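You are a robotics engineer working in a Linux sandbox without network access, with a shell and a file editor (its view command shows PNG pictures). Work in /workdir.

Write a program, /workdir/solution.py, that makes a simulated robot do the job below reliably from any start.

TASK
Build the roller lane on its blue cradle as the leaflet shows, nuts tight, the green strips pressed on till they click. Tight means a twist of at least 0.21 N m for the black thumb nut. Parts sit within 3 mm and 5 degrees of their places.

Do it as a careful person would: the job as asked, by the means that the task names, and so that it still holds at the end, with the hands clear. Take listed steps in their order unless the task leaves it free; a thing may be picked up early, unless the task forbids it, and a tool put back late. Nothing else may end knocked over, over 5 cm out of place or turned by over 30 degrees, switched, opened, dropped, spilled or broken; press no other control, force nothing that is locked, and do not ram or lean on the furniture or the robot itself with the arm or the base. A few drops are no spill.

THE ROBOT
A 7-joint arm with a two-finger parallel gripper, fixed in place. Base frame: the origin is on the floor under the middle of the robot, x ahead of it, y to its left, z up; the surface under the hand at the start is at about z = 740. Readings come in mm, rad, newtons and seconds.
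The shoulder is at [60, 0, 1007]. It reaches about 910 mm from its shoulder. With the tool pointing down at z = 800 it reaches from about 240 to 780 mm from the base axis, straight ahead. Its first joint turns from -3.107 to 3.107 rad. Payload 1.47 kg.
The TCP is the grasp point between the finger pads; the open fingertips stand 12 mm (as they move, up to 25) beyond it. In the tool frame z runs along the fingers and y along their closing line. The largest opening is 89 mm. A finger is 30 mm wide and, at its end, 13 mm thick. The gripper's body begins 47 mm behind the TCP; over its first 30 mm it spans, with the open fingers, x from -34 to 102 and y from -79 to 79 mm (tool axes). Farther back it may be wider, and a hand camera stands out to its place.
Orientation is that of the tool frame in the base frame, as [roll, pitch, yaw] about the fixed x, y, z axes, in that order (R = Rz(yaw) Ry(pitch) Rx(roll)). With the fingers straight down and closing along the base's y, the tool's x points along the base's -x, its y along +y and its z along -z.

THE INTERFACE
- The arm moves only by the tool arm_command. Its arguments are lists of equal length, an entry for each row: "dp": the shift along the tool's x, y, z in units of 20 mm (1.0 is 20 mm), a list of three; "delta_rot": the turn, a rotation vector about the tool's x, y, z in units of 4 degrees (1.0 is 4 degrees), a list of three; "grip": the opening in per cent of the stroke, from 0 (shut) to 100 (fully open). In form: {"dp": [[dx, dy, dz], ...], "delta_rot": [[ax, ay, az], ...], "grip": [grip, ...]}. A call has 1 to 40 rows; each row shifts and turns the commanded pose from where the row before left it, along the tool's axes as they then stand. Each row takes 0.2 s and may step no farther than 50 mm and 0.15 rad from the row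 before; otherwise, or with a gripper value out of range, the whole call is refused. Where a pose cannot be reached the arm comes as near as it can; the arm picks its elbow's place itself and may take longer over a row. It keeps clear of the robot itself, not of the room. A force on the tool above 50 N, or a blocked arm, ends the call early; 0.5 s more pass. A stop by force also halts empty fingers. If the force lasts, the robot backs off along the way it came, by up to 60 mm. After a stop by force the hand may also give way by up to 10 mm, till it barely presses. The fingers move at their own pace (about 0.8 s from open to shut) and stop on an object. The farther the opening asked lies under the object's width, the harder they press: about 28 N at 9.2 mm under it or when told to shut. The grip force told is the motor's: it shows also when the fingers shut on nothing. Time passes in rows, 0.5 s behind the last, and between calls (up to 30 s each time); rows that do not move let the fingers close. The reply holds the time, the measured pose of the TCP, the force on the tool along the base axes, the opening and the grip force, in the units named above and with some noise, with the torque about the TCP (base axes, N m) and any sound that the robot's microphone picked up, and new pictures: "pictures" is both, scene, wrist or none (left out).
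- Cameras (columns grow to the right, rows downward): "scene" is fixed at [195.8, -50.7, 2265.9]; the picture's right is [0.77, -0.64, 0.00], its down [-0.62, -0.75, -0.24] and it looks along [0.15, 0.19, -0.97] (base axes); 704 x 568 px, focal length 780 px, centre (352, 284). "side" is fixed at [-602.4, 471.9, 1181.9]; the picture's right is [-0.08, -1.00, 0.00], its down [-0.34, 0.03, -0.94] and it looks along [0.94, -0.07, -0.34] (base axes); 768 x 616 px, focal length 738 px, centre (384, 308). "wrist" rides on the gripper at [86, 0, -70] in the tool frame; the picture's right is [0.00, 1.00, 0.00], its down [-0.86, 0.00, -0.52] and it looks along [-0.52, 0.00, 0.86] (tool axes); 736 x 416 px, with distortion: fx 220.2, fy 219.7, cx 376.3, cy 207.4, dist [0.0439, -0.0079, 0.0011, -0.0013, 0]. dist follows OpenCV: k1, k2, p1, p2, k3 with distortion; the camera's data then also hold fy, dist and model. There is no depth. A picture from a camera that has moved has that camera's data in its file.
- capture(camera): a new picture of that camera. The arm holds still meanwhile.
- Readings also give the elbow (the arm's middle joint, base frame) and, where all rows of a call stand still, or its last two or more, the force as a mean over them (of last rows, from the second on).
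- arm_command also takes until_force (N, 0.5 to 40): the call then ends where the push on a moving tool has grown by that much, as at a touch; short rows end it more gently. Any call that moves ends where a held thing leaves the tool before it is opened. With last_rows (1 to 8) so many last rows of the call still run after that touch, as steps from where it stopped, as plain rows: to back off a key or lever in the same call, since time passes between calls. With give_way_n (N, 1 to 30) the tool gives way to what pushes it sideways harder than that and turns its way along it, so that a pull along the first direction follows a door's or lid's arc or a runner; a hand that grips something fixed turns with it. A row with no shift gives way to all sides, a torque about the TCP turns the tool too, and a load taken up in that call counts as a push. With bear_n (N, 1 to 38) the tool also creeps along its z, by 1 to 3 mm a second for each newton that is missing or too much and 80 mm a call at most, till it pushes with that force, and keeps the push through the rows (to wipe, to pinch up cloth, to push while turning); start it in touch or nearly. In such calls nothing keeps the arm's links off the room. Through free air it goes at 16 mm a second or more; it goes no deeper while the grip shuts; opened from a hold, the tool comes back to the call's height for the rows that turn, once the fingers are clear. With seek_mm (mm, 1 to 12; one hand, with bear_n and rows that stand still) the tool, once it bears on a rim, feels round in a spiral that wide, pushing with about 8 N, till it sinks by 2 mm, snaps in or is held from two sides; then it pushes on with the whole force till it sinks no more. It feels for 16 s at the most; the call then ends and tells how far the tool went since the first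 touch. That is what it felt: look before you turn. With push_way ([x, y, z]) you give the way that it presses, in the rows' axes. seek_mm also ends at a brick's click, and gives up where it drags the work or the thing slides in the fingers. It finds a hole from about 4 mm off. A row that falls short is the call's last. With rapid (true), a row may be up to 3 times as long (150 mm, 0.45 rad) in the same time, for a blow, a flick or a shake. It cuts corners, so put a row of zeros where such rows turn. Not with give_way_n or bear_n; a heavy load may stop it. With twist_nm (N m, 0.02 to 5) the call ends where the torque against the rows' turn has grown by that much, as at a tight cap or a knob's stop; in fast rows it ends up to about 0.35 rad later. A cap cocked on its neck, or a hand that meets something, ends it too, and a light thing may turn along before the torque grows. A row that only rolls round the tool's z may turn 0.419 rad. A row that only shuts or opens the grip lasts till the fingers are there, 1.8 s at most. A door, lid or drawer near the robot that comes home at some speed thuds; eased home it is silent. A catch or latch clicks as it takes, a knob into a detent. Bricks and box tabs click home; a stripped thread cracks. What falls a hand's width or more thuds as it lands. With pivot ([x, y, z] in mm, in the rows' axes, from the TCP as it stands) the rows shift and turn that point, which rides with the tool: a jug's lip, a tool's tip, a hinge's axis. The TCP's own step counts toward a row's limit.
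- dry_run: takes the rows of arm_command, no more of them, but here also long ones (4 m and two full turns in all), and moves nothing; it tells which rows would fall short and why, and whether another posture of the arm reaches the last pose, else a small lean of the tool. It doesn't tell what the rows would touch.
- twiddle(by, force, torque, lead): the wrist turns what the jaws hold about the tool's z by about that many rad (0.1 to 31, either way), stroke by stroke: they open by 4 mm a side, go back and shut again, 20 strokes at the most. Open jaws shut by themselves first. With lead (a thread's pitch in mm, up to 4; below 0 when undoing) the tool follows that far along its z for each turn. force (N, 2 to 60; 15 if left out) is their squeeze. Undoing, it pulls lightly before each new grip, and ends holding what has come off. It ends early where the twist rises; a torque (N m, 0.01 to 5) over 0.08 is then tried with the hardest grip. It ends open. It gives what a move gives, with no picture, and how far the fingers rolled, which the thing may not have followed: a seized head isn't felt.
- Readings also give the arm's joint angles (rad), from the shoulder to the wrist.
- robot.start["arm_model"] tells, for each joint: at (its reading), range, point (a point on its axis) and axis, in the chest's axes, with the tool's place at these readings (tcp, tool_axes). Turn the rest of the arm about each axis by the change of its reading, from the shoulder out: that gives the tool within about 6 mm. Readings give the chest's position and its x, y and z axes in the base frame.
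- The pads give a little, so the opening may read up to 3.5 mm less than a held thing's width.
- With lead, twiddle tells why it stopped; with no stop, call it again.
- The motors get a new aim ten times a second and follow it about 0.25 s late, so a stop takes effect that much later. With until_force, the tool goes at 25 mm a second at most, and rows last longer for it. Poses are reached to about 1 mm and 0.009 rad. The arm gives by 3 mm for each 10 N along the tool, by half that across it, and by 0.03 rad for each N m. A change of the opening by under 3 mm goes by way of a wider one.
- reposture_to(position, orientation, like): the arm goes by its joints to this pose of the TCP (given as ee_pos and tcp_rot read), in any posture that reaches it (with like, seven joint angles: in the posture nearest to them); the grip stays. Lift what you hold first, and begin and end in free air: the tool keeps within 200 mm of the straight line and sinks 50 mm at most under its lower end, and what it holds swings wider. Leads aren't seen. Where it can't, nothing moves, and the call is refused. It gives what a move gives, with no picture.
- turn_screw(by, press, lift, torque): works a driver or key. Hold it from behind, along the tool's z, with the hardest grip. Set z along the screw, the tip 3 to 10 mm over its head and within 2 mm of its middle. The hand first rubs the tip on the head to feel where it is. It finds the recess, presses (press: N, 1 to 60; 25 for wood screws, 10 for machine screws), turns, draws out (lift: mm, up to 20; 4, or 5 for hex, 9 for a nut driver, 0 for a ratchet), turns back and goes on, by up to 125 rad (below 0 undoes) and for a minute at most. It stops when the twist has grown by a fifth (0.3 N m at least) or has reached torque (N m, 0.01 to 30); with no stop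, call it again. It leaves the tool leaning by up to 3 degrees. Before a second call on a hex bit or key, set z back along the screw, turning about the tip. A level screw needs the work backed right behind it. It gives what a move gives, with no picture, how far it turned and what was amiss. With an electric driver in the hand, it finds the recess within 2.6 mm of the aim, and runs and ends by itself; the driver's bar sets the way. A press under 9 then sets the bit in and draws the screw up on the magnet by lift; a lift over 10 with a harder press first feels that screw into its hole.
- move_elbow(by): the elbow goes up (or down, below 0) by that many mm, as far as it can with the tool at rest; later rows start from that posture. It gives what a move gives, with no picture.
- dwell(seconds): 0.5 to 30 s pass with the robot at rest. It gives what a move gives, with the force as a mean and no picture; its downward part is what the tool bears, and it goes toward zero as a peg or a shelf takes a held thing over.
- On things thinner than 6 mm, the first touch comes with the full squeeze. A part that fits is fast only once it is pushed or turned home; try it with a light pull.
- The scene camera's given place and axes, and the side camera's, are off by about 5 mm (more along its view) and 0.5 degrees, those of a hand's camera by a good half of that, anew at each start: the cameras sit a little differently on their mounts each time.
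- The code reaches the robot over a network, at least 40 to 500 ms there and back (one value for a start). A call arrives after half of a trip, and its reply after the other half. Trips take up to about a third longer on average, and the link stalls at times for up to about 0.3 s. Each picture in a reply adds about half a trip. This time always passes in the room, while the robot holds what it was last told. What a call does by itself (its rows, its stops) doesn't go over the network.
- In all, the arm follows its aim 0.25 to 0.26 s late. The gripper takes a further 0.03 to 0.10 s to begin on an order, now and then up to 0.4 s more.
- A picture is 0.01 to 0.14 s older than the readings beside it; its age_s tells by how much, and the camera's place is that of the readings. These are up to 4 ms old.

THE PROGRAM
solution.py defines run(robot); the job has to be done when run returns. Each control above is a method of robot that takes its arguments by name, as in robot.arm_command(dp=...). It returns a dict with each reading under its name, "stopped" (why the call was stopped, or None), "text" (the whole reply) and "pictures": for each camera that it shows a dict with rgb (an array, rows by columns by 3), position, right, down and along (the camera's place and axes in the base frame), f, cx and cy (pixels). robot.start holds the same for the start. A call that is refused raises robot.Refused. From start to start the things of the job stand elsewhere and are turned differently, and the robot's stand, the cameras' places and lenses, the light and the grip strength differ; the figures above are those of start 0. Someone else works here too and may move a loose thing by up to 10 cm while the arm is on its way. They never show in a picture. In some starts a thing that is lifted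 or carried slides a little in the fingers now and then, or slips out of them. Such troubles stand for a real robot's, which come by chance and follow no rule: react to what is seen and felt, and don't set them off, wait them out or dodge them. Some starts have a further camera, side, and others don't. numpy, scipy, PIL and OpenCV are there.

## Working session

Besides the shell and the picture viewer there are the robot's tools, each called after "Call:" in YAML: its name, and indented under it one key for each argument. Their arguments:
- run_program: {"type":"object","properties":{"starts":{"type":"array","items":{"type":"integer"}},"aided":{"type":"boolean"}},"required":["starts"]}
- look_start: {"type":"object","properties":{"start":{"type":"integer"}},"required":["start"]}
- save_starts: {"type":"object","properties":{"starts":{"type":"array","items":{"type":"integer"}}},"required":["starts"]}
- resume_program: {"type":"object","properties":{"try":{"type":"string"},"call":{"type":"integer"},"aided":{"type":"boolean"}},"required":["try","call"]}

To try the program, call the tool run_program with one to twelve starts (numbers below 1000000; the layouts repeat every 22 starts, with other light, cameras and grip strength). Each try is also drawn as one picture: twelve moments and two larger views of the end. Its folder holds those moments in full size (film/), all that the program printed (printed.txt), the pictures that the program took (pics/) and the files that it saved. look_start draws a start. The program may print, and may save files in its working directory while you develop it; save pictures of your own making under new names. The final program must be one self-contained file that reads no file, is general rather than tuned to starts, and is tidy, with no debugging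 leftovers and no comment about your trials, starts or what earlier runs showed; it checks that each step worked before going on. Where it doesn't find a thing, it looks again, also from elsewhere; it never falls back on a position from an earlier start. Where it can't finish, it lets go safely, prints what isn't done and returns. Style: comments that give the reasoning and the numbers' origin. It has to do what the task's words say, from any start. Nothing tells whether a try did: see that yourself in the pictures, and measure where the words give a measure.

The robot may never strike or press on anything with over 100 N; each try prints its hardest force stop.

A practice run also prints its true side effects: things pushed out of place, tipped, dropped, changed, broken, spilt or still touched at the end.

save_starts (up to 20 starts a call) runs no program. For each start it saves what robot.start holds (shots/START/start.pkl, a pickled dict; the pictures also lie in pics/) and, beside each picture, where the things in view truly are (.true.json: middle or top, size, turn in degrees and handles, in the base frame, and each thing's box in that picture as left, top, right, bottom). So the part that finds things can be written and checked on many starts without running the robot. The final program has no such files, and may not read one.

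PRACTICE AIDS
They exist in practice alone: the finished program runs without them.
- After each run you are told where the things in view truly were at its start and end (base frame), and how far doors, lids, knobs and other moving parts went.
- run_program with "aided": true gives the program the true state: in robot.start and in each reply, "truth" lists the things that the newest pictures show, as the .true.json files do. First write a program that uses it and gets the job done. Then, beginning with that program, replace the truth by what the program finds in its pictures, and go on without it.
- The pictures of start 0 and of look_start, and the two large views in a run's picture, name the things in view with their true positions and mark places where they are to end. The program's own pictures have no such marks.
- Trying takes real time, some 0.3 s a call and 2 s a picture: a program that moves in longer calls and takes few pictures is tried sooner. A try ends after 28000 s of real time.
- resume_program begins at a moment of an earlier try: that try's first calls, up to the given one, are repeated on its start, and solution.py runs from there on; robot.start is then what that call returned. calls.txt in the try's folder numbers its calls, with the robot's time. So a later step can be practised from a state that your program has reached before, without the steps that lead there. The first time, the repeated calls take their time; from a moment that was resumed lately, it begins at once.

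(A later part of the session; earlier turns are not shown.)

```bash
cd /workdir; cat src/80_build.py
```

```text
# ---------------------------------------------------------------- building the lane

THREAD_PITCH = 1.25            # M8; a nut sinks by this much in a turn
TIGHT = (0.31, 0.31, 0.27)     # N m: the 0.21 asked and room for the reading's noise; less if the pads slip first
TRIES = 12                     # for each part


def sits(thing, seat, slack=0.0):
    """Whether the thing is in its seat, or at most `slack` over it.

    Studs, slots and the pocket leave a part 1 mm of play, and one that has missed them lies at least
    5 mm off.  The limits lie between the two, as pictures tell a place to about 1.5 mm."""
    off = inv(seat) @ thing.pose
    axis = 2 if thing.kind is NUTS else 0              # a nut or a roller may stand at any turn about its own axis
    aligned = off[axis, axis] if len(thing.kind.turns) == 1 else abs(off[axis, axis])
    return np.linalg.norm(off[:2, 3]) < 4 and -4 < off[2, 3] < slack + 3 and aligned > np.cos(np.radians(4)) \
        and (off[2, 2] > 0.99 or thing.kind in (WHITES, REDS))


class Builder(Worker):
    """The leaflet's steps, each checked before the next."""

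    def __init__(self, robot):
        super().__init__(robot)
        self.parts = [None] * len(STEPS)               # the thing that each step has built in
        self.amiss = False                             # the last try failed, so the cradle is measured anew

    def seat(self, step):
        return self.cradle.pose @ STEPS[step][1]

    def clear_lane(self):
        """Puts by whatever would be in the way of the lane, or could hardly be got at beside it."""
        bench = self.bench
        for thing in bench.loose():
            if thing.kind is RAILS or thing not in bench.things \
                    or gap(thing.kind.shape, thing.pose, LANE, self.cradle.pose, 45) >= 45:
                continue
            turn = max(step for step, (kind, _) in enumerate(STEPS) if kind is thing.kind)
            ghosts = [Thing(STEPS[step][0], self.seat(step)) for step in range(turn)]
            in_the_way = any(gap(thing.kind.shape, thing.pose, t.kind.shape, t.pose) < 5 for t in ghosts)
            bench.things += ghosts
            grasp = None if in_the_way else self.plan(thing, [thing.pose], 2 * AWKWARD)
            del bench.things[-len(ghosts):]
            if grasp is None or grasp.cost > AWKWARD and self.plan(thing, [thing.pose], grasp.cost - 2):
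                self.put_by(thing)

    def insert(self, seat):
        """Lowers the held part into its seat by feel; where it is caught, tries a little to the side."""
        arm, thing, kind = self.arm, self.held, self.held.kind
        agreement, share = self.bench.match(self.cradle, [self.carry(seat, kind.entry + 14)])
        if share > 0.12 and agreement < 0.15 and not self.amiss:
            raise Trouble("the cradle is not where it was")
        clear = kind.entry + 9                         # allows for a slide in the fingers that was not seen

        def height():
            self.check_hold()
            return thing.pose[2, 3] - seat[2, 3]

        for x, y in kind.probes:
            arm.settle(lifted(seat @ shift(x, y), clear) @ self.grip, 6)
            arm.feel(-clear - 11, 10 if kind is STRIPS else 5)
            if kind.seek and kind.home < height() < clear:
                arm.seek(kind.seek)
                arm.feel(-max(height(), 0) - 4, 7)
            if kind is STRIPS:
                # One that has clicked also holds against a light pull; one that has not comes up with it.
                thing.fast = height() < kind.home and ("snap" in str(arm.reply.get("heard")) or arm.feel(6, 5))
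                if thing.fast:
                    return
            elif height() < kind.home:
                return
            arm.move(lifted(arm.aim, clear - height()), 6)
        raise Trouble(f"the {kind.name} does not go into its seat")

    def roll(self, degrees, sink=0.0, **how):
        """Turns the tool about its own axis, in rows just under the 0.419 rad that are allowed."""
        n = int(abs(degrees) / 23) + 1
        return self.arm.rows([self.arm.aim @ shift(z=sink * k / n) @ spin(2, degrees * k / n)
                              for k in range(1, n + 1)], **how)

    def tighten(self, nut):
        """Runs the nut down in long strokes with a light grip, then twists it tight."""
        arm = self.arm
        # The pads then cover 8 mm of the head, and stay over the rail's teeth till the nut is down.
        top = nut.pose[:3, 3] + 61 * UP
        T = hand_down(top, self.toward_robot(top))
        arm.jaws(39)
        self.travel(lifted(T, 25))
        arm.settle(lifted(T, 15))
        arm.lower(15)
        for _ in range(9):                             # 7.4 mm of thread are 7.4 strokes of 290 degrees
            self.roll(-145 - arm.roll)
            # Asked 3.5 mm under the head's width, the pads slip on it before the thread can come to harm.
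            arm.jaws(26.5)
            seated = self.roll(290, THREAD_PITCH * 290 / 360, twist_nm=0.1)
            arm.jaws(39)
            if seated:
                break
        self.roll(-60 - arm.roll)
        for torque in TIGHT:
            arm.note(self.robot.twiddle(by=20, force=15, torque=torque, lead=THREAD_PITCH))
            arm.aim, arm.opening = arm.pose, arm.width
            nut.fast = "torque asked" in str(arm.reply["stopped"])
            if nut.fast:
                break
        arm.move(lifted(arm.aim, 30), 8)

    def inspect(self, thing, step):
        """Looks how the thing sits at its seat."""
        bench, kind = self.bench, thing.kind
        # It is sought first in the seat itself, turned the way it went in.
        turn = min(kind.turns, key=lambda turn: angle_between(self.seat(step) @ spin(2, turn), thing.pose))
        thing.pose = self.seat(step) @ spin(2, turn)
        for away in (170, 220):
            views = self.look_closely(thing, away)
            if kind in (RAILS, NUTS):
                self.track_cradle(views)
            thing.pose, agreement = bench.measure(thing, views)
            if agreement > 0.3 and sits(thing, self.seat(step)):
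                return
        if agreement < 0.4:
            self.lose(thing, "is not in its seat")
        raise Trouble(f"the {kind.name} does not sit right")

    def check_rollers(self):
        """The strips will lock the rollers in, so first all must still be in their slots."""
        views = [view for x in (-80, 80) for view in self.look_about(apply(self.cradle.pose, (x, 0, 37)), 190)]
        self.track_cradle(views)
        for step, thing in enumerate(self.parts):
            if STEPS[step][0] in (WHITES, REDS):
                thing.pose, agreement = self.bench.measure(thing, views, 4)
                if agreement < 0.3 or not sits(thing, self.seat(step)):
                    thing.fitted, self.parts[step] = False, None
                    self.inspect(thing, step)
                    thing.fitted, self.parts[step] = True, thing

    def stand_up(self, strip):
        """Stands a strip that has fallen over across the lane, on two nuts.

        That takes a quarter turn about its length and leaves the hand level, for which there is room
        only so high over the bench.  Let go 10 degrees short of upright, it settles by itself."""
        views = self.look_closely(strip)
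        T = self.bench.measure(strip, views)[0]
        T = T if T[2, 1] > 0 else T @ spin(2, 180)
        # A seam runs along its flank 6 mm from the groove's side, which has to end up below.
        strip.pose = T @ (inv(LYING_STRIP) @ spin(2, 180) @ LYING_STRIP if np.argmax(seam_depths(T, views)) else np.eye(4))
        goal = self.pick(strip, [self.cradle.pose @ shift(x, y, 64) @ spin(2, yaw) @ spin(0, 10)
                                 for x in (-100, 100) for y in (-30, 30) for yaw in (90, 270)], RISKY)
        if goal is None:
            self.put_by(strip)
            raise Trouble("the strip had to be laid down and taken anew")
        self.put_down(goal)
        strip.pose = goal @ spin(0, -10)

    def bring(self, step):
        """Fetches a part for the step, and leaves it in its seat."""
        kind, seat = STEPS[step][0], self.seat(step)
        parts = sorted(self.bench.loose(kind), key=lambda t: np.linalg.norm(t.middle - seat[:3, 3]))
        if not parts:
            raise Trouble(f"no {kind.name} was found")
        seats = [seat @ spin(2, turn) for turn in kind.turns]
        # A part that lies on the lane must go first.  Else one with a plain grasp does, which frees the others.
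        if gap(kind.shape, parts[0].pose, LANE, self.cradle.pose) > 0:
            grasps = [self.plan(t, seats, AWKWARD) for t in parts]
            parts = [parts[np.argmin([max(g.cost, 2) if g else np.inf for g in grasps])]]
        thing = parts[0]
        if kind is STRIPS and thing.pose[2, 2] < 0.7:
            self.stand_up(thing)
        goal = self.pick(thing, seats, np.inf if thing.put_by or kind is STOPS else AWKWARD)
        if goal is None:
            self.put_by(thing)
            raise Trouble(f"the {kind.name} had to be laid down and taken anew")
        self.insert(goal)
        self.let_go()
        # The seat has centred it, but only the touch has told its height.
        thing.pose = lifted(goal, max(thing.pose[2, 3] - goal[2, 3], 7 if kind is NUTS else 0))
        return thing

    def install(self, step):
        """One try at a step."""
        bench, kind = self.bench, STEPS[step][0]
        if bench.missing(kind):
            self.search()
        if kind is RAILS:
            self.clear_lane()
        for other in bench.loose():
            if other.kind is not kind and gap(other.kind.shape, other.pose, kind.shape, self.seat(step)) < 5:
                self.put_by(other)
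        if kind is STRIPS and STEPS[step - 1][0] is not STRIPS:
            self.check_rollers()
        # After a mishap the part may be in place already, or the nut on its thread.
        there = [t for t in bench.loose(kind)
                 if sits(t, self.seat(step), 8 if kind is NUTS else 0) and (t.fast or kind is not STRIPS)]
        thing = there[0] if there else self.bring(step)
        if kind is NUTS:
            self.tighten(thing)
        self.inspect(thing, step)
        if kind is NUTS and not thing.fast:
            raise Trouble("the nut does not get tight")
        thing.fitted, self.parts[step] = True, thing

    def build(self):
        """Goes on with the first step that is not done, and sets things right after each try that fails."""
        failures = collections.Counter()
        while None in self.parts and max(failures.values(), default=0) < TRIES:
            step = self.parts.index(None)
            try:
                self.empty_hand()
                if not self.cradle:
                    self.survey()
                elif self.amiss:
                    self.track_cradle(self.look_about(self.cradle.middle, 230))
                    if failures[step] in (3, 5):       # something may lie in the way that is thought to be elsewhere
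                        self.search()
                self.install(step)
                self.amiss = False
            except (Trouble, self.robot.Refused) as trouble:
                print(f"Part {step + 1} ({STEPS[step][0].name}): {trouble}.")
                failures[step] += 1
                self.amiss = True

    def withdraw(self):
        """Leaves the hand empty and well over the bench."""
        with contextlib.suppress(Trouble, self.robot.Refused):
            if self.held and self.holds():
                self.put_down(self.origin)
        with contextlib.suppress(Trouble, self.robot.Refused):
            if self.held:
                self.arm.feel(BENCH - self.held.pose[2, 3], 4, 4)
                self.let_go()
            self.arm.move(lifted(self.arm.aim, max(1, BENCH + 200 - self.arm.aim[2, 3])))


def run(robot):
    builder = Builder(robot)
    builder.build()
    builder.withdraw()
    undone = [f"{step + 1} ({kind.name})" for step, (kind, _) in enumerate(STEPS) if not builder.parts[step]]
    print("Not done: parts " + ", ".join(undone) + "." if undone else "The lane is built.")
```

```bash
cd /workdir; cat src/40_arm.py src/50_kinds.py
```

```text
# ---------------------------------------------------------------- the arm

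STROKE = 89.0
CAMERA_AT, CAMERA_SLANT = np.array([86.0, 0.0, -70.0]), 31         # in the tool frame, from the task


class Trouble(Exception):
    """A step did not work out.  It can be tried again after a new look."""


def tip_depth(width):
    """How far the fingertips stand beyond the TCP: they swing on 52.6 mm links, deepest at 20 mm."""
    return 25.2 - 52.6 + np.sqrt(52.6 ** 2 - ((width - 20) / 2) ** 2)


@functools.lru_cache(maxsize=None)
def hand(width):
    """The gripper at that opening: fingers, knuckles and links, then its body and the camera."""
    h, t = width / 2, tip_depth(width)
    return Shape(boxes=mirrored([(-15, 15, h, h + 13, t - 42, t), (-16, 16, h, h + 22, t - 52, t - 34),
                                 (-16, 16, 0.7 * h, 0.6 * h + 36, -60, t - 50)])
                 + [(-38, 38, -56, 56, -220, -47), (38, 106, -30, 30, -130, -54)])


@functools.lru_cache(maxsize=None)
def jaw_space(width):
    """The space between the pads, which they sweep as they shut."""
    return Shape(boxes=[(-15, 15, -width / 2, width / 2, tip_depth(width) - 40, tip_depth(width))])


@functools.lru_cache(maxsize=None)
def fingers(width):
    """Points on the last 40 mm of the fingers."""
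    skin = hand(width).skin
    return skin[skin[:, 2] > tip_depth(width) - 40]


def hand_down(p, facing, lean=0.0):
    """The tool at p with its fingers down and its camera looking toward `facing` (degrees).

    A lean above 0 tips the fingers toward the camera's side, so that the camera looks more steeply down."""
    return frame(p) @ spin(2, facing) @ spin(1, 180 + lean)


def pose_of(reply):
    return frame(reply["ee_pos"], Rotation.from_euler("xyz", reply["tcp_rot"]).as_matrix())


def wrapped(degrees):
    return (degrees + 180) % 360 - 180


class Kinematics:
    """The arm with its elbow straight above the line from shoulder to wrist (third joint at 0)."""

    def __init__(self, start):
        model, chest = start["arm_model"], np.array(start["chest position"])
        self.at, self.limits = np.array(model["at"]), np.array(model["range"])
        self.points, self.axes = np.array(model["point"]) + chest, unit(model["axis"])
        self.tool = frame(np.array(model["tcp"]) + chest,
                          Rotation.from_matrix(np.array(model["tool_axes"]).T).as_matrix())
        self.shoulder, self.wrist = self.points[0], apply(inv(self.tool), self.points[5])

    def bearing(self, p):
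        return heading(p - self.shoulder)

    def roll(self, T):
        """About where the last joint stands at that pose (degrees): 0 when the camera faces the robot."""
        return wrapped(self.bearing(T[:3, 3]) - heading(T[:3, 1]) - 90)

    def forward(self, q):
        T, points, axes = np.eye(4), [], []
        turns = Rotation.from_rotvec(self.axes * (q - self.at)[:, None]).as_matrix()
        for point, axis, R in zip(self.points, self.axes, turns):
            points.append(apply(T, point))
            axes.append(T[:3, :3] @ axis)
            T = T @ frame(point - R @ point, R)
        return T @ self.tool, np.array(points), np.array(axes)

    def solve(self, T):
        """Joint angles for a tool pose, or None near a joint's limit or full stretch."""
        # The sixth joint circles the tool's axis, and by the arm model gets 648 mm from the shoulder at most.
        x, y, z = apply(inv(T), self.shoulder)
        if np.hypot(np.hypot(x, y) - np.hypot(*self.wrist[:2]), z - self.wrist[2]) > 646:
            return None
        if np.linalg.norm((apply(T, (0, 0, -150)) - self.shoulder)[:2]) < 200:     # too near the robot's own body
            return None
        q = np.array([np.radians(self.bearing(T[:3, 3])), 0.3, 0, 1.8, 0, 1.0, np.radians(self.roll(T))])
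        free = [0, 1, 3, 4, 5, 6]
        for _ in range(20):
            now, points, axes = self.forward(q)
            turn = Rotation.from_matrix(T[:3, :3] @ now[:3, :3].T).as_rotvec()
            error = np.r_[T[:3, 3] - now[:3, 3], 300 * turn]                   # a rad counts as 300 mm
            if np.linalg.norm(error) < 0.5:
                inside = (q > self.limits[:, 0] + 0.08).all() and (q < self.limits[:, 1] - 0.08).all()
                return q if inside else None
            J = np.vstack([np.cross(axes, now[:3, 3] - points).T, 300 * axes.T])[:, free]
            d = np.linalg.solve(J.T @ J + 30 * np.eye(6), J.T @ error)
            q[free] += d / max(1.0, np.abs(d).max() / 0.4)
        return None

    def reaches(self, T, bend=-np.pi):
        """Whether the arm gets there with turning room left in its last joint, and its sixth bent by over `bend`.

        To bend the wrist backward, the arm swings its elbow round, unless it is well stretched and goes straight."""
        q = self.solve(T) if abs(self.roll(T)) < 135 else None
        if q is None or q[5] <= bend:
            return False
        forward, sideways = np.sin(q[5]) * np.cos(q[4]), np.sin(q[5]) * np.sin(q[4])
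        return forward > -0.1 or abs(sideways) < 0.15 and q[3] < 2.5

    def between(self, A, B, step, turn=7.0, roll=None):
        """Poses on the straight way from A to B, turning the way round that the last joint allows."""
        sweep = wrapped(self.bearing(B[:3, 3]) - self.bearing(A[:3, 3]))
        yaw = sweep - self.roll(B) + (self.roll(A) if roll is None else roll + wrapped(self.roll(A) - roll))
        tilt = Rotation.from_matrix((inv(A) @ spin(2, -yaw) @ B)[:3, :3]).as_rotvec()
        n = int(max(distance(A, B) / step, (abs(yaw) + np.degrees(np.linalg.norm(tilt))) / turn)) + 1
        return [frame(A[:3, 3] + t * (B[:3, 3] - A[:3, 3]),
                      spin(2, t * yaw)[:3, :3] @ A[:3, :3] @ Rotation.from_rotvec(t * tilt).as_matrix())
                for t in np.arange(1, n + 1) / n]


class Arm:
    """Moves in the base frame.  Rows count from the commanded pose, so that is tracked as `aim`."""

    def __init__(self, robot):
        self.robot, self.kin = robot, Kinematics(robot.start)
        self.note(robot.start)
        self.aim, self.opening = self.pose, self.width

    def note(self, reply):
        self.reply, self.pose, self.width = reply, pose_of(reply), reply["width"]
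        self.roll = np.degrees(reply["joint angles"][6])

    def rows(self, poses, **how):
        """Runs through the poses, one a row; tells whether the robot ended the move early."""
        for i in range(0, len(poses), 40):
            part = poses[i:i + 40]
            steps = [inv(A) @ B for A, B in zip([self.aim] + part, part)]
            self.note(self.robot.arm_command(
                dp=[(D[:3, 3] / 20).tolist() for D in steps],
                delta_rot=[(Rotation.from_matrix(D[:3, :3]).as_rotvec(degrees=True) / 4).tolist() for D in steps],
                grip=[100 * min(self.opening / STROKE, 1)] * len(steps), **how))
            if self.reply["stopped"] or distance(self.pose, part[-1]) > 12:
                # The aim is now where the tool got to.  On a straight way down, its line is known exactly.
                straight = "until_force" in how and angle_between(self.aim, part[-1]) < 0.1
                way = unit(part[-1][:3, 3] - self.aim[:3, 3])
                along = way * (way @ (self.pose[:3, 3] - self.aim[:3, 3]))
                self.aim = frame(along) @ self.aim if straight else self.pose
                return True
            self.aim = part[-1]
        return False

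    def move(self, T, step=40.0):
        """A move through free air, of `step` mm in each 0.2 s."""
        if self.rows(self.kin.between(self.aim, T, step, roll=self.roll)):
            self.back_off(f"a move ended early ({self.reply['stopped'] or 'it fell short'})")

    def lower(self, depth):
        """Goes down where nothing should be in the way, ready to stop if something is."""
        end = self.aim[2, 3] - depth
        if depth > 0.5 and self.feel(-depth, 6, 2.5) and self.pose[2, 3] > end + 2.5:
            self.back_off("the hand met something on its way down")

    def back_off(self, why):
        """Straight up is the one way that drags nothing along."""
        self.rows(self.kin.between(self.aim, lifted(self.aim, 40), 10))
        raise Trouble(why)

    def settle(self, T, step=15.0):
        """Goes to T.  A move lands up to 1 mm off, which the readings show, so it then makes up for that."""
        self.move(T, step)
        for _ in range(3):
            miss = (T[:3, 3] - self.pose[:3, 3]) * (1, 1, 0)
            if np.linalg.norm(miss) < 0.45:
                break
            self.move(frame(0.7 * miss) @ self.aim)

    def feel(self, dz, force, step=1.0):
        """Goes up or down by dz till the push on the tool has grown by `force`; tells whether it has."""
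        return self.rows(self.kin.between(self.aim, lifted(self.aim, dz), step), until_force=force)

    def seek(self, reach):
        """Feels round for a hole under the held part, and pushes it in as far as it goes."""
        self.note(self.robot.arm_command(dp=[[0, 0, 0]] * 3, delta_rot=[[0, 0, 0]] * 3, grip=[0] * 3, bear_n=8,
                                         seek_mm=reach, push_way=(-UP @ self.aim[:3, :3]).tolist()))
        self.aim = self.pose

    def wipe(self, way, force):
        """Moves by `way` while bearing down with that force."""
        self.rows([self.aim] * 3 + self.kin.between(self.aim, frame(way) @ self.aim, 7), bear_n=force)
        self.aim = self.pose

    def jaws(self, opening):
        self.opening = opening
        self.rows([self.aim])

    def repose(self, T):
        """Takes the plain posture at T, which also makes the aim exactly known again."""
        like = self.kin.solve(T)
        if like is not None:
            with contextlib.suppress(self.robot.Refused):
                self.note(self.robot.reposture_to(
                    position=T[:3, 3].tolist(), like=like.tolist(),
                    orientation=Rotation.from_matrix(T[:3, :3]).as_euler("xyz").tolist()))
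                self.aim = T


# ---------------------------------------------------------------- how each part is found and handled

@dataclasses.dataclass(eq=False)
class Kind:
    name: str
    shape: Shape
    count: int = 1
    rests: tuple = ()          # poses in which it lies still, each with the height of the plane to seek it on
    span: int = 180            # degrees after which its outline from above repeats
    twin: np.ndarray = None    # a motion that leaves that outline the same, though not the thing
    least: float = 0.28        # the least product of plan score and outline match that counts as found
    grips: tuple = ()          # (cost, pose of the tool in its frame, its thickness between the pads)
    twists: tuple = ()         # (cost, turn of the tool that the shutting pads take out again, play a side)
    turns: tuple = (0, 180)    # turns about the upright in which it fits its seat
    entry: float = 0.0         # height over its seat at which it first meets the lane
    home: float = 0.0          # stopped higher than this over its seat, it is caught on something
    probes: tuple = ()         # sideways shifts to try when it is caught
    seek: float = 0.0          # how far it may feel round for its hole or stud when it is caught

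    def options(self):
        """Every grip with every twist, the cheapest first: cost, number of the grip, twist and opening."""
        return sorted(((cost + extra, i, twist, round(min(width + 2 * play, STROKE)))
                       for i, (cost, _, width) in enumerate(self.grips) for extra, twist, play in self.twists),
                      key=lambda option: option[0])


def grips(width, about, lows, xs, pitches, corner=15.0, extra=0.0):
    """Grips across y of the part's frame `about`, with the fingertips' lowest corner at the heights `lows`.

    They may be moved along the part by xs and pitched, which reaches farther but holds worse."""
    return [(extra + 0.5 * (low - lows[0]) + abs(x) / 16 + abs(pitch) / 10,
             about @ hand_down((x, 0, low + corner * abs(np.sin(np.radians(pitch)))), yaw, pitch)
             @ shift(z=-tip_depth(width)), width)
            for low, x, pitch, yaw in itertools.product(lows, both_ways(xs), both_ways(pitches), (0, 180))]


def twists(line, rolls, skews, plays):
    """Turns of the tool about the gripped line and about the upright.  The pads turn the part to suit."""
    return [(abs(roll) / 5 + abs(skew) / 5 + k,
             frame(line) @ spin(2, skew) @ spin(0, roll) @ inv(frame(line)), play + 0.26 * abs(skew) + 0.0035 * skew ** 2)
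            for roll, skew, (k, play) in itertools.product(both_ways(rolls), both_ways(skews), enumerate(plays))]


def both_ways(values):
    return sorted({sign * v for v in values for sign in (1, -1)}, key=abs)


def around(*radii):
    return [(0, 0)] + [(r * np.cos(t), r * np.sin(t)) for r in radii for t in np.arange(6) * np.pi / 3 + r]


def rollers(name, shape, count):
    # The fingertips go 7.7 mm past the axis, which leaves them 3 mm over the bench.  The hubs pass
    # between the rails with 1 mm to spare at each end; else one lands on a slot, 11.5 mm too high.
    # One that lies close along the tray is taken by its end, or with the fingertips over the tray's floor.
    return Kind(name, shape, count, rests=[(shift(z=11), 16), (shift(z=37), 37), (shift(z=56), 56)], twin=shift(z=11),
                grips=grips(22, shift(), (-7.7, -5.5), (0, 14, 28), (10, 20, 30, 45))
                + grips(22, shift(), (-9,), (10, 24), (55,))
                + grips(22, shift(), (-7.7, -5.5, -3.5, -2), (0, 14, 28, 38, 47), (0,)),
                twists=twists((0, 0, 0), (0, 6, 12, 18), (0, 13, 26, 39, 50), (6, 3.5, 2)),
                entry=18, home=7, probes=[(x, 0) for x in both_ways((0, 0.6, 1.2, 2, 3.2))])


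# How parts lie that have fallen over.  Taken with the tool leaning one way, and set down with it
# leaning the other way, they are upright again.
LYING_NUT = shift(-36.4, 0, 9.4) @ spin(1, 79.6)           # on the rims of its head and its stem
UPTURNED_NUT = shift(z=44) @ spin(1, 180)
LYING_STOP = shift(-45, 0, 7) @ spin(1, 90) @ spin(2, 90)
LYING_STRIP = shift(0, 11, 5) @ spin(0, 90)
ROUND = range(0, 360, 30)

RAILS = Kind("rail", RAIL, 2, rests=[(shift(z=z), z + 2) for z in (0, 16, 34, 50)], twin=shift(y=-16) @ spin(2, 180),
             grips=grips(3, shift(y=-29.5), (8,), (0, 40), (0, 10, 20)),
             twists=twists((0, -29.5, 20), (0, 4, 8), (0,), (9, 4)),
             turns=(0,), entry=19, home=8, probes=around(1.2), seek=3.5)
# A nut slides down its stud to 7.4 mm over the rail, where the thread takes it.
NUTS = Kind("thumb nut", NUT, 4, span=360,
            rests=[(np.eye(4), 37), (shift(z=26.4), 63), (LYING_NUT, 15), (lifted(LYING_NUT, 16), 31),
                   (UPTURNED_NUT, 7)],
            grips=grips(30, shift(), (32.5,), (0,), (0, 10, 20, 30, 40), 0)
            + grips(30, inv(LYING_NUT), (5, 9, 11.5, 14), (0, 6, 12), (0, 10, 20), extra=3)
            + grips(19, inv(LYING_NUT) @ shift(-31), (5, 8, 10.5), (0, 5, 10), (0, 10, 20), extra=4)
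            + grips(44, shift(z=22) @ spin(1, -90) @ spin(2, 90), (-5, -1, 3), (0, 5, 10), (0,), extra=5)
            + grips(19, inv(UPTURNED_NUT), (16,), (4,), (45,), extra=3),
            twists=[(k, spin(2, turn), play) for turn in ROUND for k, play in enumerate((8, 3, 1.5))],
            turns=ROUND, entry=17, home=12, probes=around(1.2), seek=3.5)
WHITES, REDS = rollers("white roller", WHITE_ROLLER, 6), rollers("red roller", RED_ROLLER, 2)
# A strip's groove takes the rail from 1 mm off, and it clicks only within 3 mm of its place along it.
STRIPS = Kind("guide strip", STRIP, 2, rests=[(np.eye(4), 18), (LYING_STRIP, 8), (shift(z=64), 82)],
              grips=grips(10, shift(), (9,), (0, 30, 60), (0, 10, 20))
              + grips(22, inv(LYING_STRIP), (2,), (0, 45, 88), (0, 10, 20)),
              twists=twists((0, 0, 15), (0, 6), (0,), (8, 4)),
              entry=9, home=13,
              probes=sorted(itertools.product(both_ways((0, 3, 6, 9)), both_ways((0, 1, 2))),
                            key=lambda p: abs(p[0]) / 2.5 + abs(p[1]))[:17])
STOPS = Kind("end stop", STOP, 1, rests=[(shift(z=9), 60), (LYING_STOP, 10)], span=360, least=0.15,
             grips=grips(14, shift(), (48,), (0, 20), (0, 15, 30), 0)
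             + grips(84, inv(LYING_STOP), (1.5,), (0,), (0, 40, 50), extra=3),
             twists=twists((0, 0, 56), (0,), (0,), (8, 4)), entry=21, home=12, probes=around(1.2), seek=3.5)
CRADLES, HOLDERS = Kind("cradle", CRADLE), Kind("holder", HOLDER)
TRAYS = Kind("tray", TRAY, rests=[(np.eye(4), 9)], least=0.08)
LEAFLETS = Kind("leaflet", LEAFLET, rests=[(LEAFLET_LEAN, 0)], least=0.18,
                twin=inv(LEAFLET_LEAN) @ shift(y=143) @ spin(2, 180) @ LEAFLET_LEAN)
# Big pale things come first, so that their corners are not taken for rollers.
SOUGHT = [RAILS, LEAFLETS, STRIPS, STOPS, REDS, WHITES, NUTS, TRAYS]

# The leaflet's steps 2 to 7, with each part's seat in the cradle's frame.  The nuts go crosswise.
STEPS = ([(RAILS, spin(2, side) @ shift(0, 79, 16)) for side in (0, 180)]
         + [(NUTS, shift(x, y, 19)) for x, y in STUDS]
         + [(kind, shift(x, 0, 37) @ spin(2, 90)) for x, kind in zip(SLOTS, [WHITES] * 4 + [REDS, WHITES, WHITES, REDS])]
         + [(STRIPS, shift(0, y, 44)) for y in (49.5, -49.5)]
         + [(STOPS, shift(178.6, 0, 7.5) @ spin(2, 90))])
LANE = Shape(boxes=[(-162, 162, -98, 98, 0, 66), (162, 192, -44, 44, 0, 74)])       # the room that it takes up
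```

```bash
cd /workdir; cat src/60_bench.py; cat dev/hook.py dev/chaos.py dev/lib.py
```

```text
# ---------------------------------------------------------------- what lies where

SITE = (-660, 680), (-240, 520)                     # the part of the bench about the cradle that is in reach
LEVEL = (20, 20, 0.3, 0.2, 0.2, 10)                 # doubt about a thing that lies flat on the bench
LOOSE = (20, 20, 10, 8, 8, 10)                      # and about one that may lie on something


@dataclasses.dataclass(eq=False)
class Thing:
    kind: Kind
    pose: np.ndarray
    fitted: bool = False                            # it is built in
    put_by: bool = False                            # it lies where the robot has laid it down
    fast: bool = False                              # it has clicked, or has held against a pull
    tried: list = dataclasses.field(default_factory=list)       # tool poses from which it could not be taken

    @property
    def middle(self):
        return apply(self.pose, self.kind.shape.middle)


def at_rest(T, rest):
    """The pose `rest` at the place and heading of T."""
    L = T @ inv(rest)
    return shift(*L[:2, 3], BENCH) @ spin(2, heading(L[:3, 0])) @ rest


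def bottom(shape, T):
    return apply(T, shape.hull)[:, 2].min()


class Bench:
    """The things that are known, and the questions that can be asked about them."""

    def __init__(self):
        self.things, self.site, self.plan, self.inland = [], None, None, None

    def shapes(self, but=None):
        return [(t.kind.shape, t.pose) for t in self.things if t is not but]

    def loose(self, kind=None):
        return [t for t in self.things if t.kind.grips and not t.fitted and kind in (None, t.kind)]

    def missing(self, kind):
        return kind.count - sum(t.kind is kind for t in self.things)

    def lacking(self):
        """The kinds of part of which not all are known."""
        return [kind for kind in SOUGHT if kind.grips and self.missing(kind)]

    def room(self, shape, T, but=None, most=6.0):
        """How near the shape at T comes to the bench or to a known thing, up to `most`."""
        return min([bottom(shape, T) - BENCH + 1.5, most] + [gap(shape, T, *other, most) for other in self.shapes(but)])

    def match(self, thing, views):
        return match(thing.kind.shape, thing.pose, views, self.shapes(thing))

    def refit(self, thing, views, doubt, about, reach):
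        """The thing's pose as the views show it, and how well they bear that out."""
        shape, others = thing.kind.shape, self.shapes(thing)
        poses = [fit(shape, thing.pose, views, doubt, about, others, reach)]
        if thing.kind in (RAILS, STRIPS):
            moved = slid(shape, poses[0], views)
            poses += [fit(shape, moved, views, doubt, about, others, reach)] if distance(moved, poses[0]) > 7 else []
        return max(((T, match(shape, T, views, others)[0]) for T in poses), key=lambda found: found[1])

    def follow(self, thing, views, reach):
        """Fits a thing that has at most been pushed about.  One view can tell that."""
        return self.refit(thing, views, LEVEL, frame(R=thing.pose[:3, :3].T), reach)

    def measure(self, thing, views, reach=10.0):
        """Fits a thing that may also have been raised or tipped."""
        shape, others = thing.kind.shape, self.shapes(thing)
        views = sorted(views, key=lambda v: -v.sharpness(thing.middle))[:4]
        # Its height shows only from two sides.  From one, a shaded flank would pass for a smaller, farther thing.
        if sum(Outline(view, shape, thing.pose, others).share > 0.35 for view in views) < 2:
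            return self.follow(thing, views, reach)
        T, agreement = self.refit(thing, views, LOOSE, np.eye(4), reach)
        # Lying flat is by far the likeliest, and a fit that takes it for granted is the more exact.
        for rest, _ in thing.kind.rests:
            level = at_rest(T, rest)
            if distance(level, T) < 2.5 and angle_between(level, T) < min(7, 400 / shape.radius):     # or 7 mm at its ends
                T = fit(shape, level, views, LEVEL, inv(rest), others, 0)
                return T, match(shape, T, views, others)[0]
        return T, agreement

    def guesses(self, kind, plan, anywhere):
        """Where more of the kind may be, each with how well that is borne out, the best first."""
        found, reach = [], 40 if kind is LEAFLETS else 10           # no level plane shows the leaflet sharply
        taken = [(t.kind.shape, t.pose) for t in self.things if t.kind.shape.colour == kind.shape.colour]
        for rest, height in kind.rests if anywhere else kind.rests[:1]:
            span = 1 if kind is NUTS and abs(rest[2, 2]) > 0.9 else kind.span          # upright, it is round
            for score, T in plan.candidates(kind.shape, rest, height, span, self.missing(kind) + 2, taken, not anywhere):
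                for start in [T] if kind.twin is None else [T, T @ kind.twin]:
                    if not anywhere or self.on_bench(T):
                        pose, agreement = self.measure(Thing(kind, start), plan.views, reach)
                        # From above, a round shadow differs from an upright nut only in having no stem.
                        if anywhere and span == 1 and pose[2, 3] < BENCH + 15 \
                                and match(NUT.coats[1], pose, plan.views, self.shapes())[0] < 0.1:
                            agreement /= 2
                        found.append((score * agreement, pose))
        known, best = [t.pose for t in self.things if t.kind is kind], []
        for quality, pose in sorted(found, key=lambda f: -f[0]):
            if not plan.overlaps(kind.shape, pose, known):
                known.append(pose)
                best.append((quality, Thing(kind, pose)))
        return best

    def plan_of(self, views, near=None, half=300):
        """The views' plan of the whole site, or of a square about a point."""
        area = SITE if near is None else [(c - half, c + half) for c in apply(inv(self.site), near)[:2]]
        return Plan(views, self.site, *area)

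    def discover(self, plan, kinds=SOUGHT, anywhere=False):
        """Seeks what is missing as it is laid out at first; `anywhere` also fallen over and on other things.

        Returns the guesses that were too doubtful, each with its quality."""
        doubtful = []
        for kind in filter(self.missing, kinds):
            for quality, thing in self.guesses(kind, plan, anywhere)[:self.missing(kind)]:
                if quality <= kind.least:
                    doubtful.append((quality, thing))
                    continue
                self.things.append(thing)
                # Away from the lane, the stop stands upright only in its holder.
                if kind is STOPS and thing.pose[2, 2] > 0.99 and gap(STOP, thing.pose, LANE, self.things[0].pose) > 0:
                    self.things = [t for t in self.things if t.kind is not HOLDERS] + [Thing(HOLDERS, thing.pose)]
        return doubtful

    def track_tray(self, views):
        """The tray stands loose, and a finger may have pushed it.  Its outline matches by 0.5 at best, else by 0.1."""
        for tray in [t for t in self.things if t.kind is TRAYS and self.match(t, views)[1] > 0.5]:
            pose, agreement = self.follow(tray, views, 10)
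            if agreement > 0.3:
                tray.pose = pose
            else:
                self.things.remove(tray)
                self.discover(self.plan_of(views, tray.middle), [TRAYS])
                self.things += [tray] * self.missing(TRAYS)

    def recheck(self, views, near=None):
        """Forgets the loose things (about that point) which are in plain view and yet not there."""
        self.track_tray(views)
        gone = []
        for thing in self.loose():
            if near is None or np.linalg.norm(thing.middle - near) < 110 + thing.kind.shape.radius:
                agreement, share = self.match(thing, views)
                if share > 0.6 and agreement < 0.4:
                    thing.pose, agreement = self.measure(thing, views)
                    gone += [thing] if agreement < 0.4 else []
        self.things = [t for t in self.things if t not in gone]
        return gone

    def chart(self, views):
        """Notes how far each spot of the site is from the bench's edges.  Things on the bench count as bench."""
        self.plan = plan = Plan(views, self.site, *SITE, cell=5.0)
        wood, tan = plan.layer(0, "wood", "tan")
        top = np.uint8(cv2.blur(wood - tan, (5, 5)) > 0.4)
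        for shape, T in self.shapes():
            top |= cv2.dilate(plan.footprint(shape, T), np.ones((5, 5)))
        top = cv2.morphologyEx(top, cv2.MORPH_CLOSE, np.ones((7, 7)))
        self.inland = cv2.distanceTransform(np.pad(top, 1), cv2.DIST_L2, 3)[1:-1, 1:-1] * plan.cell

    def on_bench(self, T, margin=5):
        away = np.linalg.norm(self.plan.xy - apply(inv(self.site), T[:3, 3])[:2], axis=2)
        return self.inland.flat[away.argmin()] > margin

    def ways_out(self, thing):
        """Shifts that bring a thing into the open, the best first, each with the stroke of a finger on its top.

        Lengthwise it slides along with the finger.  Sideways a round thing rolls, and goes half as far."""
        shape, ways = thing.kind.shape, []
        lengthwise = heading(thing.pose[:3, np.argmax(shape.hi - shape.lo)])

        def room(T, lift):
            return min(gap(shape, lifted(T, lift), *other, 25) for other in self.shapes(thing))

        for turn in (0, 180, -10, 10, 170, 190) + ((90, 270) if shape.cylinders else ()):
            rolls = turn in (90, 270)
            for length in (4, 8, 12) if rolls else range(15, 250, 15):
                way = apply(spin(2, lengthwise + turn), (length, 0, 0))
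                T = frame(way) @ thing.pose
                if room(T, 2) < min(room(thing.pose, 2), 0) - 2 or not self.on_bench(T, 45):
                    break
                ways.append((length / 25 + 2 * bool(turn % 90) - room(T, 9), way, way * (1 + rolls)))
        return [way[1:] for way in sorted(ways, key=lambda way: way[0])]

    def free_spots(self, thing, rest, lane, shoulder, count=30):
        """Poses in which the thing can be put by: well on the bench, clear of all else, near the robot."""
        plan, shape, spots = self.plan, thing.kind.shape, []
        taken = plan.footprint(LANE, lane)
        for other in self.shapes(thing):
            taken |= plan.footprint(*other)
        room = np.minimum(cv2.distanceTransform(1 - taken, cv2.DIST_L2, 3) * plan.cell, self.inland / 2.5)
        half = plan.cell * int(shape.radius / plan.cell + 8)
        stencil = Plan([], np.eye(4), (-half, half + 1), (-half, half + 1), plan.cell)
        away = np.linalg.norm(plan.xy - apply(inv(self.site), shoulder)[:2], axis=2)
        for yaw in range(0, 180, 30):
            clear = cv2.erode(room, stencil.footprint(shape, spin(2, yaw) @ rest), borderValue=0)
            # Laid square to the bench's front edge, a roller cannot roll toward it.
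            cost = np.abs(away - 470) + 8 * np.maximum(35 - clear, 0) + abs(yaw - 90)
            cost[(clear < 15) | (away > 700)] = np.inf
            while np.isfinite(cost.min()):
                xy = plan.xy[np.unravel_index(cost.argmin(), cost.shape)]
                spots.append((cost.min(), self.site @ shift(*xy) @ spin(2, yaw)))
                cost[np.linalg.norm(plan.xy - xy, axis=2) < 80] = np.inf
        return [T @ spin(2, side) @ rest for _, T in sorted(spots, key=lambda s: s[0])[:count] for side in (0, 180)]


# ======== development hook (not part of the final program)
import pickle, sys, time, traceback, re
np.set_printoptions(suppress=True, precision=1, linewidth=200)
import builtins
LOG=[]
def _log(*a,**k):
    if not LOG: LOG.append(open('log.txt','w'))
    builtins.print(*a,file=LOG[0],flush=True)
def print(*a,file=None,**k):
    if file is not None: return builtins.print(*a,file=file,**k)
    _log(*a)
    if str(a[0]).startswith(('Part','Not done','The lane')): builtins.print(f'{SPY.t:.0f}',re.sub(r' \(.*?\): (the (white |red |thumb |guide |end )?(roller|nut|strip|stop|rail) )?',' ',str(a[0])).replace('a move ended early (stopped in row','row')[:60],flush=True)
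SKIP=('t','ee_pos','tcp_rot','contact_force','torque','width','gripper_force','joint angles','elbow','chest position','chest axes',"joints allow a turn about the tool's z of",'mean force','truth')
class Spy:
    def __init__(s,robot): s.r=robot; s.start=robot.start; s.Refused=robot.Refused; s.log=open('moves.txt','w'); s.n=0; s.t=0; s.truth=[]; s.pics=0; s.last=robot.start; s.meta=[]
    def __getattr__(s,name):
        f=getattr(s.r,name)
        def call(**kw):
            s.n+=1
            try: r=f(**kw)
            except s.Refused as e:
                print(f'{s.t:.0f} #{s.n} REFUSED {name} {e}'); raise
            s.t=r.get('t',s.t)
            if name=='capture':
                s.pics+=1; s.truth=r.get('truth',[])
                s.meta.append(dict(n=s.n,p=s.last['ee_pos'],R=pose_of(s.last)[:3,:3],w=s.last['width'],pic={k:v for k,v in r['pictures']['wrist'].items() if k!='rgb'},truth=s.truth))
                pickle.dump(s.meta,open('meta.pkl','wb'))
                print(f'{s.t:.1f} #{s.n} capture {s.pics}',file=s.log,flush=True); return r
            s.last=r
            extra=[l[:110] for l in r['text'].split('\n') if l.split(':')[0] not in SKIP]
            o={k:v for k,v in kw.items() if k not in('dp','delta_rot','grip','position','orientation','like')}
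            line=f"{s.t:.1f} #{s.n} {name[:4]} n={len(kw.get('dp',[]))} {o or ''} p={r['ee_pos']} F={r['contact_force']} M={r['torque']} w={r['width']} q3={r['joint angles'][2]:.2f} q7={r['joint angles'][6]:.2f} {extra or ''}"
            print(line,file=s.log,flush=True)
            if (r['stopped'] and not o) or 'heard' in r or name=='twiddle': print('     ',line)
            return r
        return call
OFF={'cradle':shift(x=37,z=17.5),'rail':shift(y=-8,z=17),'guide strip':shift(z=11),'end stop':spin(2,90)@shift(z=33),'thumb nut':shift(z=22)}
def vs_truth(kind,T):
    X=T@OFF.get(kind.name,np.eye(4)); c=[t for t in SPY.truth if kind.name.split()[-1] in t['name']]
    if not c: return ''
    t=min(c,key=lambda t:np.linalg.norm(t['centre']-X[:3,3])); e=X[:3,:3].T@(X[:3,3]-t['centre'])
    return f" err{e} yaw {(heading(X[:3,0])-t['yaw']+90)%180-90:.1f} tilt {t['tilt']} " if np.linalg.norm(e)<40 else ' no truth'
def rel(T):
    D=inv(B.bench.site)@T; return f"{D[:3,3]} y{heading(D[:3,0]):.1f} p{np.degrees(np.arcsin(np.clip(D[2,0],-1,1))):.1f} r{np.degrees(np.arcsin(np.clip(D[2,1],-1,1))):.1f}"
def say(*a): _log(f'{SPY.t:.0f} #{SPY.n} p{SPY.pics}',*a)
def after(cls,name,f):
    old=getattr(cls,name)
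    def new(self,*a,**k):
        t=time.process_time(); r=old(self,*a,**k); f(self,r,time.process_time()-t,*a,**k); return r
    setattr(cls,name,new)
def before(cls,name,f):
    old=getattr(cls,name)
    def new(self,*a,**k): f(self,*a,**k); return old(self,*a,**k)
    setattr(cls,name,new)
def _m(tag):
    def f(self,r,dt,thing,views,*a,**k):
        if thing in self.things: say('  '+tag,len(views),thing.kind.name,rel(r[0]),f'm{r[1]:.2f} moved {distance(thing.pose,r[0]):.1f}',vs_truth(thing.kind,r[0]))
    return f
after(Bench,'measure',_m('measure')); after(Bench,'follow',_m('follow'))
after(Bench,'match',lambda s,r,dt,t,v: t.kind is CRADLES and say(f'  cradle match {r[0]:.2f} share {r[1]:.2f}'))
after(Arm,'seek',lambda s,r,dt,*a: say('  seek',rel(s.pose@inv(B.grip)),s.reply['stopped'][:50] if s.reply['stopped'] else None))
KINDS={k.name:k for k in SOUGHT+[CRADLES,HOLDERS]}
def dump(s,step):
    say(f'==== STEP {step+1}',STEPS[step][0].name)
    b=s.bench; pickle.dump(dict(things=[(t.kind.name,t.pose,t.fitted,t.put_by,t.fast) for t in b.things],parts=[b.things.index(t) if t else None for t in s.parts],site=b.site,inland=b.inland,mount=s.camera.mount,votes=s.camera.votes,level=s.camera.level,model=SPY.start['arm_model'],step=step,aim=s.arm.aim),open(f'state_{SPY.n+N0}.pkl','wb'))
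def restore(s,f):
    d=pickle.load(open(f,'rb')); b=s.bench; b.things=[Thing(KINDS[n],*r) for n,*r in d['things']]; s.parts=[None if i is None else b.things[i] for i in d['parts']]
    b.site,b.inland,s.camera.mount,s.camera.votes,s.camera.level=[d[k] for k in('site','inland','mount','votes','level')]; b.plan=Plan([],b.site,*SITE,cell=5.0); s.cradle=b.things[0]; return d
N0=0
before(Builder,'install',dump)
after(Bench,'guesses',lambda s,r,dt,k,plan,anywhere: anywhere and say('  guesses',k.name,[(round(q,2),rel(t.pose)) for q,t in r[:3]]))
before(Worker,'unwind',lambda s: max(np.abs(s.arm.reply['joint angles'])[[2,4]])>1.3 and say('UNWIND',s.arm.reply['joint angles']))
def _d(self,r,dt,plan,kinds=None,anywhere=False):
    say('discover',len(plan.views),anywhere,f'{dt:.0f}s missing',{k.name:self.missing(k) for k in SOUGHT if self.missing(k)})
    for t in self.things:
        if not hasattr(t,'told'): t.told=1; print('      ',t.kind.name,rel(t.pose))
after(Bench,'discover',_d)
after(Bench,'recheck',lambda s,r,dt,*a: r and say('GONE',[(t.kind.name,rel(t.pose)) for t in r]))
after(Worker,'survey',lambda s,r,dt: (say('mount',s.camera.mount[:3],np.degrees(s.camera.mount[3:]).round(2).tolist(),s.camera.tint.round(2).tolist()),pickle.dump(dict(mount=s.camera.mount,votes=s.camera.votes,cradle=s.cradle.pose),open('cal.pkl','wb'))))
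def _p(s,r,dt,thing,goals,*a):
    if r is None: (dt>2 or sys._getframe(2).f_code.co_name=='approach') and say('  plan',thing.kind.name,'None',f'{dt:.1f}s')
    else:
        D=inv(thing.pose)@r.tool
        if (dt>2 or r.cost>2) and sys._getframe(2).f_code.co_name=='approach': say('  plan',thing.kind.name,D[:3,3],'dir',D[:3,2].round(2).tolist(),r.opening,f'cost {r.cost:.1f}',f'roll {s.kin.roll(r.tool):.0f} {dt:.1f}s')
after(Worker,'plan',_p)
before(Worker,'pick',lambda s,t,g,*a: say('PICK',t.kind.name,rel(t.pose)))
before(Worker,'drag',lambda s,t: say('DRAG',t.kind.name,rel(t.pose)))
after(Arm,'wipe',lambda s,r,dt,way,f: say('  wipe',way@B.bench.site[:3,:3],rel(s.pose),s.reply['contact_force'],s.reply['stopped']))
before(Worker,'put_down',lambda s,g: say('PUT DOWN',rel(g)))
before(Worker,'search',lambda s,near=None: say('SEARCH',near))
_sl=slide_in_fingers
def slide_in_fingers(shape,T,pads,view):
    r=_sl(shape,T,pads,view); say('  slide',r[:3,3],f'{np.degrees(np.arcsin(r[0,2])):.0f} deg','planned',vs_truth(B.held.kind,T)); return r
def _f(s,r,dt,dz,force,step=1):
    if B.held is not None: say('  feel',r,rel(s.pose@inv(B.grip)),'F',s.reply['contact_force'],'M',s.reply['torque'])
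    elif r: say('  feel empty stopped',rel(s.pose))
after(Arm,'feel',_f)
after(Builder,'roll',lambda s,r,dt,*a,**k: r and say('  roll stopped',rel(s.arm.pose),s.arm.reply['torque']))
_init=Builder.__init__
def _i(self,robot):
    global B; B=self; _init(self,robot)
Builder.__init__=_i
_run=run
def run(robot):
    global SPY; SPY=Spy(robot); t=time.time()
    try: _run(SPY)
    except Exception: traceback.print_exc(file=sys.stdout)
    say('END cpu',round(time.process_time()),'real',round(time.time()-t))
import sys


# ---- practice only: lets go of parts at random moments of a carry, to exercise the recovery
CHANCE={'rail':0.3,'thumb nut':0.3,'white roller':0.25,'red roller':0.25,'guide strip':0.35,'end stop':0.5}
CH=dict(left=None,rng=None,n=0,per=collections.Counter())
_carry=Worker.carry
def carry(self,goal,height):
    if CH['rng'] is None: CH['rng']=np.random.default_rng(int(abs(SPY.start['pictures']['wrist']['rgb'].astype(int).sum())))
    r=CH['rng']; u,k=r.random(),int(r.integers(0,20))
    CH['left']=k if u<CHANCE[self.held.kind.name] and CH['n']<6 and CH['per'][self.parts.index(None)]<1 else None
    try: return _carry(self,goal,height)
    finally: CH['left']=None
Worker.carry=carry
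def _cmd(s,**kw):
    f=Spy.__getattr__(s,'arm_command'); k=CH['left']
    if k is None: return f(**kw)
    n=len(kw['dp'])
    if k>=n: CH['left']-=n; return f(**kw)
    CH['left']=None; CH['n']+=1; CH['per'][B.parts.index(None)]+=1
    m=min(k+3,n); g=100*min((B.width+10)/STROKE,1)
    dp,dr=kw['dp'][:m]+[[0,0,0]]*3,kw['delta_rot'][:m]+[[0,0,0]]*3
    f(dp=dp,delta_rot=dr,grip=[0]*k+[g]*(m+3-k))
    r=dict(f(dp=[[0,0,0]],delta_rot=[[0,0,0]],grip=[0])); r['stopped']='chaos '+B.held.kind.name
    builtins.print(f'{SPY.t:.0f} DROP',B.parts.index(None)+1,flush=True); CH['mute']=True
    say('######## CHAOS',B.held.kind.name,rel(pose_of(r)@inv(B.grip)))
    return r
Spy.arm_command=_cmd
_print=print
def print(*a,file=None,**k):
    if file is None and str(a[0]).startswith('Part') and CH.pop('mute',False): _log(*a)
    else: _print(*a,file=file,**k)
import pickle,glob,sys,time
sys.path.insert(0,'/workdir')
for f in ['dev/hdr.py']+sorted(glob.glob('src/*.py')): exec(compile(open(f).read(),f,'exec'))
from tools_m import montage
cv2.setNumThreads(1)
np.set_printoptions(suppress=True,precision=2,linewidth=200)
def mkviews(V,cam):
    return [View(v['pic'],cam,(hand(round(v['w'])),frame(v['p'],v['R']))) for v in V]
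COL=dict(wood=(30,60,110),tan=(90,170,220),brass=(0,140,255),pale=(255,255,255),dark=(200,0,200),blue=(255,80,0),green=(0,255,0),red=(0,0,255),yellow=(0,255,255))
def classes(m):
    im=np.zeros(m['wood'].shape+(3,))
    for k,c in COL.items():
        a=(m[k]/(255 if m[k].dtype==np.uint8 else 1))[...,None]*(0.5 if k=='dark' else 1); im=im*(1-a)+a*np.array(c)
    return im.astype(np.uint8)
def draw(v,things,s=1,im=None):
    if im is None: im=cv2.resize((255*(v.rgb[...,::-1]/255)**0.75).astype(np.uint8),None,fx=s,fy=s,interpolation=cv2.INTER_CUBIC)
    for sh,T in things:
        o=Outline(v,sh,T)
        for (x,y),r in zip((o.uv+0.5)*s-0.5,o.rim): cv2.circle(im,(int(x*16),int(y*16)),12,(0,255,255) if r else (255,0,255),-1,cv2.LINE_AA,4)
    return im
OFFS={'cradle':shift(x=37,z=17.5),'rail':shift(y=-8,z=17),'guide strip':shift(z=11),'end stop':spin(2,90)@shift(z=33),'thumb nut':shift(z=22)}
KINDS={k.name:k for k in SOUGHT+[CRADLES,HOLDERS]}
class Run:
    """a finished try: views by capture number (1-based), states by call"""
    def __init__(s,name):
        s.d='runs/'+name; s.meta=pickle.load(open(s.d+'/meta.pkl','rb')); s.cam=Camera()
        s.files=sorted(glob.glob(s.d+'/pics/*_wrist.png'),key=lambda f:int(f.split('/')[-1].split('_')[0]))[-len(s.meta):]
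        try: c=pickle.load(open(s.d+'/cal.pkl','rb')); s.cam.mount,s.cam.votes=c['mount'],c['votes']
        except Exception: pass
    def view(s,k):
        m=s.meta[k-1]; v=View(dict(m['pic'],rgb=cv2.imread(s.files[k-1])[...,::-1].copy()),s.cam,(hand(round(m['w'])),frame(m['p'],m['R']))); v.truth=m['truth']; v.tool=frame(m['p'],m['R']); return v
    def builder(s,call):
        d=pickle.load(open(f'{s.d}/state_{call}.pkl','rb'))
        class R: pass
        r=R(); r.start=pickle.load(open('shots/0/start.pkl','rb')); r.start['arm_model']=d['model']; w=Builder(r); b=w.bench
        b.things=[Thing(KINDS[n],*q) for n,*q in d['things']]; w.parts=[None if i is None else b.things[i] for i in d['parts']]
        b.site,b.inland=d['site'],d['inland']; b.plan=Plan([],b.site,*SITE,cell=5.0); w.cradle=b.things[0]; w.camera=s.cam; return w
def true_pose(v,kind,near):
    c=[t for t in v.truth if kind.name.split()[-1] in t['name']]
    if not c: return None
    t=min(c,key=lambda t:np.linalg.norm(t['centre']-near[:3,3])); off=OFFS.get(kind.name,np.eye(4))
    return min((frame(t['centre'])@spin(2,t['yaw']+a)@inv(off) for a in (0,180)),key=lambda T:angle_between(T,near))
def crop(v,things,p,s=4,half=70):
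    im=draw(v,things,s); u=v.project(np.array([p]))[0]*s; im=cv2.copyMakeBorder(im,*[half*s]*4,cv2.BORDER_CONSTANT); x,y=int(np.clip(u[0],0,736*s)),int(np.clip(u[1],0,416*s))
    return im[y:y+2*half*s,x:x+2*half*s]
```

```bash
cd /workdir; ls runs | tail -30; grep -n "STEP\|Part\|CHAOS\|SEARCH\|PICK\|PUT" runs/027_start242/log.txt | head -60
```

```text
023_start220
023_start221
023_start222
023_start223
023_start224
023_start225
023_start226
023_start227
023_start228
023_start229
024_start221
025_start1
025_start4
025_start9
026_start230
026_start231
026_start232
026_start233
026_start234
026_start235
026_start236
026_start237
027_start238
027_start239
027_start240
027_start241
027_start242
027_start243
027_start244
027_start245
24:62 #27 p12 ==== STEP 1 rail
25:62 #27 p12 PICK white roller [-153.3   -4.7   10.9] y134.0 p-0.1 r-0.0
31:120 #43 p16 PUT DOWN [320. -20.  11.] y90.0 p-0.0 r0.0
32:124 #45 p16 ######## CHAOS white roller [-153.9   -3.4  105.2] y133.9 p-0.1 r-0.1
33:Part 1 (rail): a move ended early (chaos white roller).
34:128 #48 p16 SEARCH [248.1 369.9 885. ]
42:159 #67 p25 ==== STEP 1 rail
43:159 #67 p25 PICK white roller [-154.3   -5.6   10.9] y133.4 p-0.0 r-0.0
49:188 #86 p29 PUT DOWN [320. -20.  11.] y90.0 p-0.0 r0.0
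51:Part 1 (rail): the hand met something on its way down.
52:205 #93 p29 SEARCH [570.4  24.2 844.1]
60:238 #112 p38 ==== STEP 1 rail
61:238 #112 p38 PICK rail [  2.3 157.3  -0.3] y0.2 p-0.0 r0.1
70:Part 1 (rail): a move ended early (it fell short).
71:280 #142 p43 PUT DOWN [  2.3 157.5  -0.4] y0.2 p0.1 r0.0
73:Part 1 (rail): the hand met something on its way down.
74:287 #145 p43 PUT DOWN [  2.3 157.5  -0.4] y0.2 p0.1 r0.0
76:Part 1 (rail): the hand met something on its way down.
77:293 #148 p43 PUT DOWN [  2.3 157.5  -0.4] y0.2 p0.1 r0.0
79:Part 1 (rail): the hand met something on its way down.
80:300 #151 p43 PUT DOWN [  2.3 157.5  -0.4] y0.2 p0.1 r0.0
82:Part 1 (rail): the hand met something on its way down.
83:306 #154 p43 PUT DOWN [  2.3 157.5  -0.4] y0.2 p0.1 r0.0
85:Part 1 (rail): the hand met something on its way down.
86:313 #157 p43 PUT DOWN [  2.3 157.5  -0.4] y0.2 p0.1 r0.0
88:Part 1 (rail): the hand met something on its way down.
89:319 #160 p43 PUT DOWN [  2.3 157.5  -0.4] y0.2 p0.1 r0.0
91:Part 1 (rail): the hand met something on its way down.
92:326 #163 p43 PUT DOWN [  2.3 157.5  -0.4] y0.2 p0.1 r0.0
94:Part 1 (rail): the hand met something on its way down.
95:332 #166 p43 PUT DOWN [  2.3 157.5  -0.4] y0.2 p0.1 r0.0
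97:Part 1 (rail): the hand met something on its way down.
98:338 #169 p43 PUT DOWN [  2.3 157.5  -0.4] y0.2 p0.1 r0.0
```

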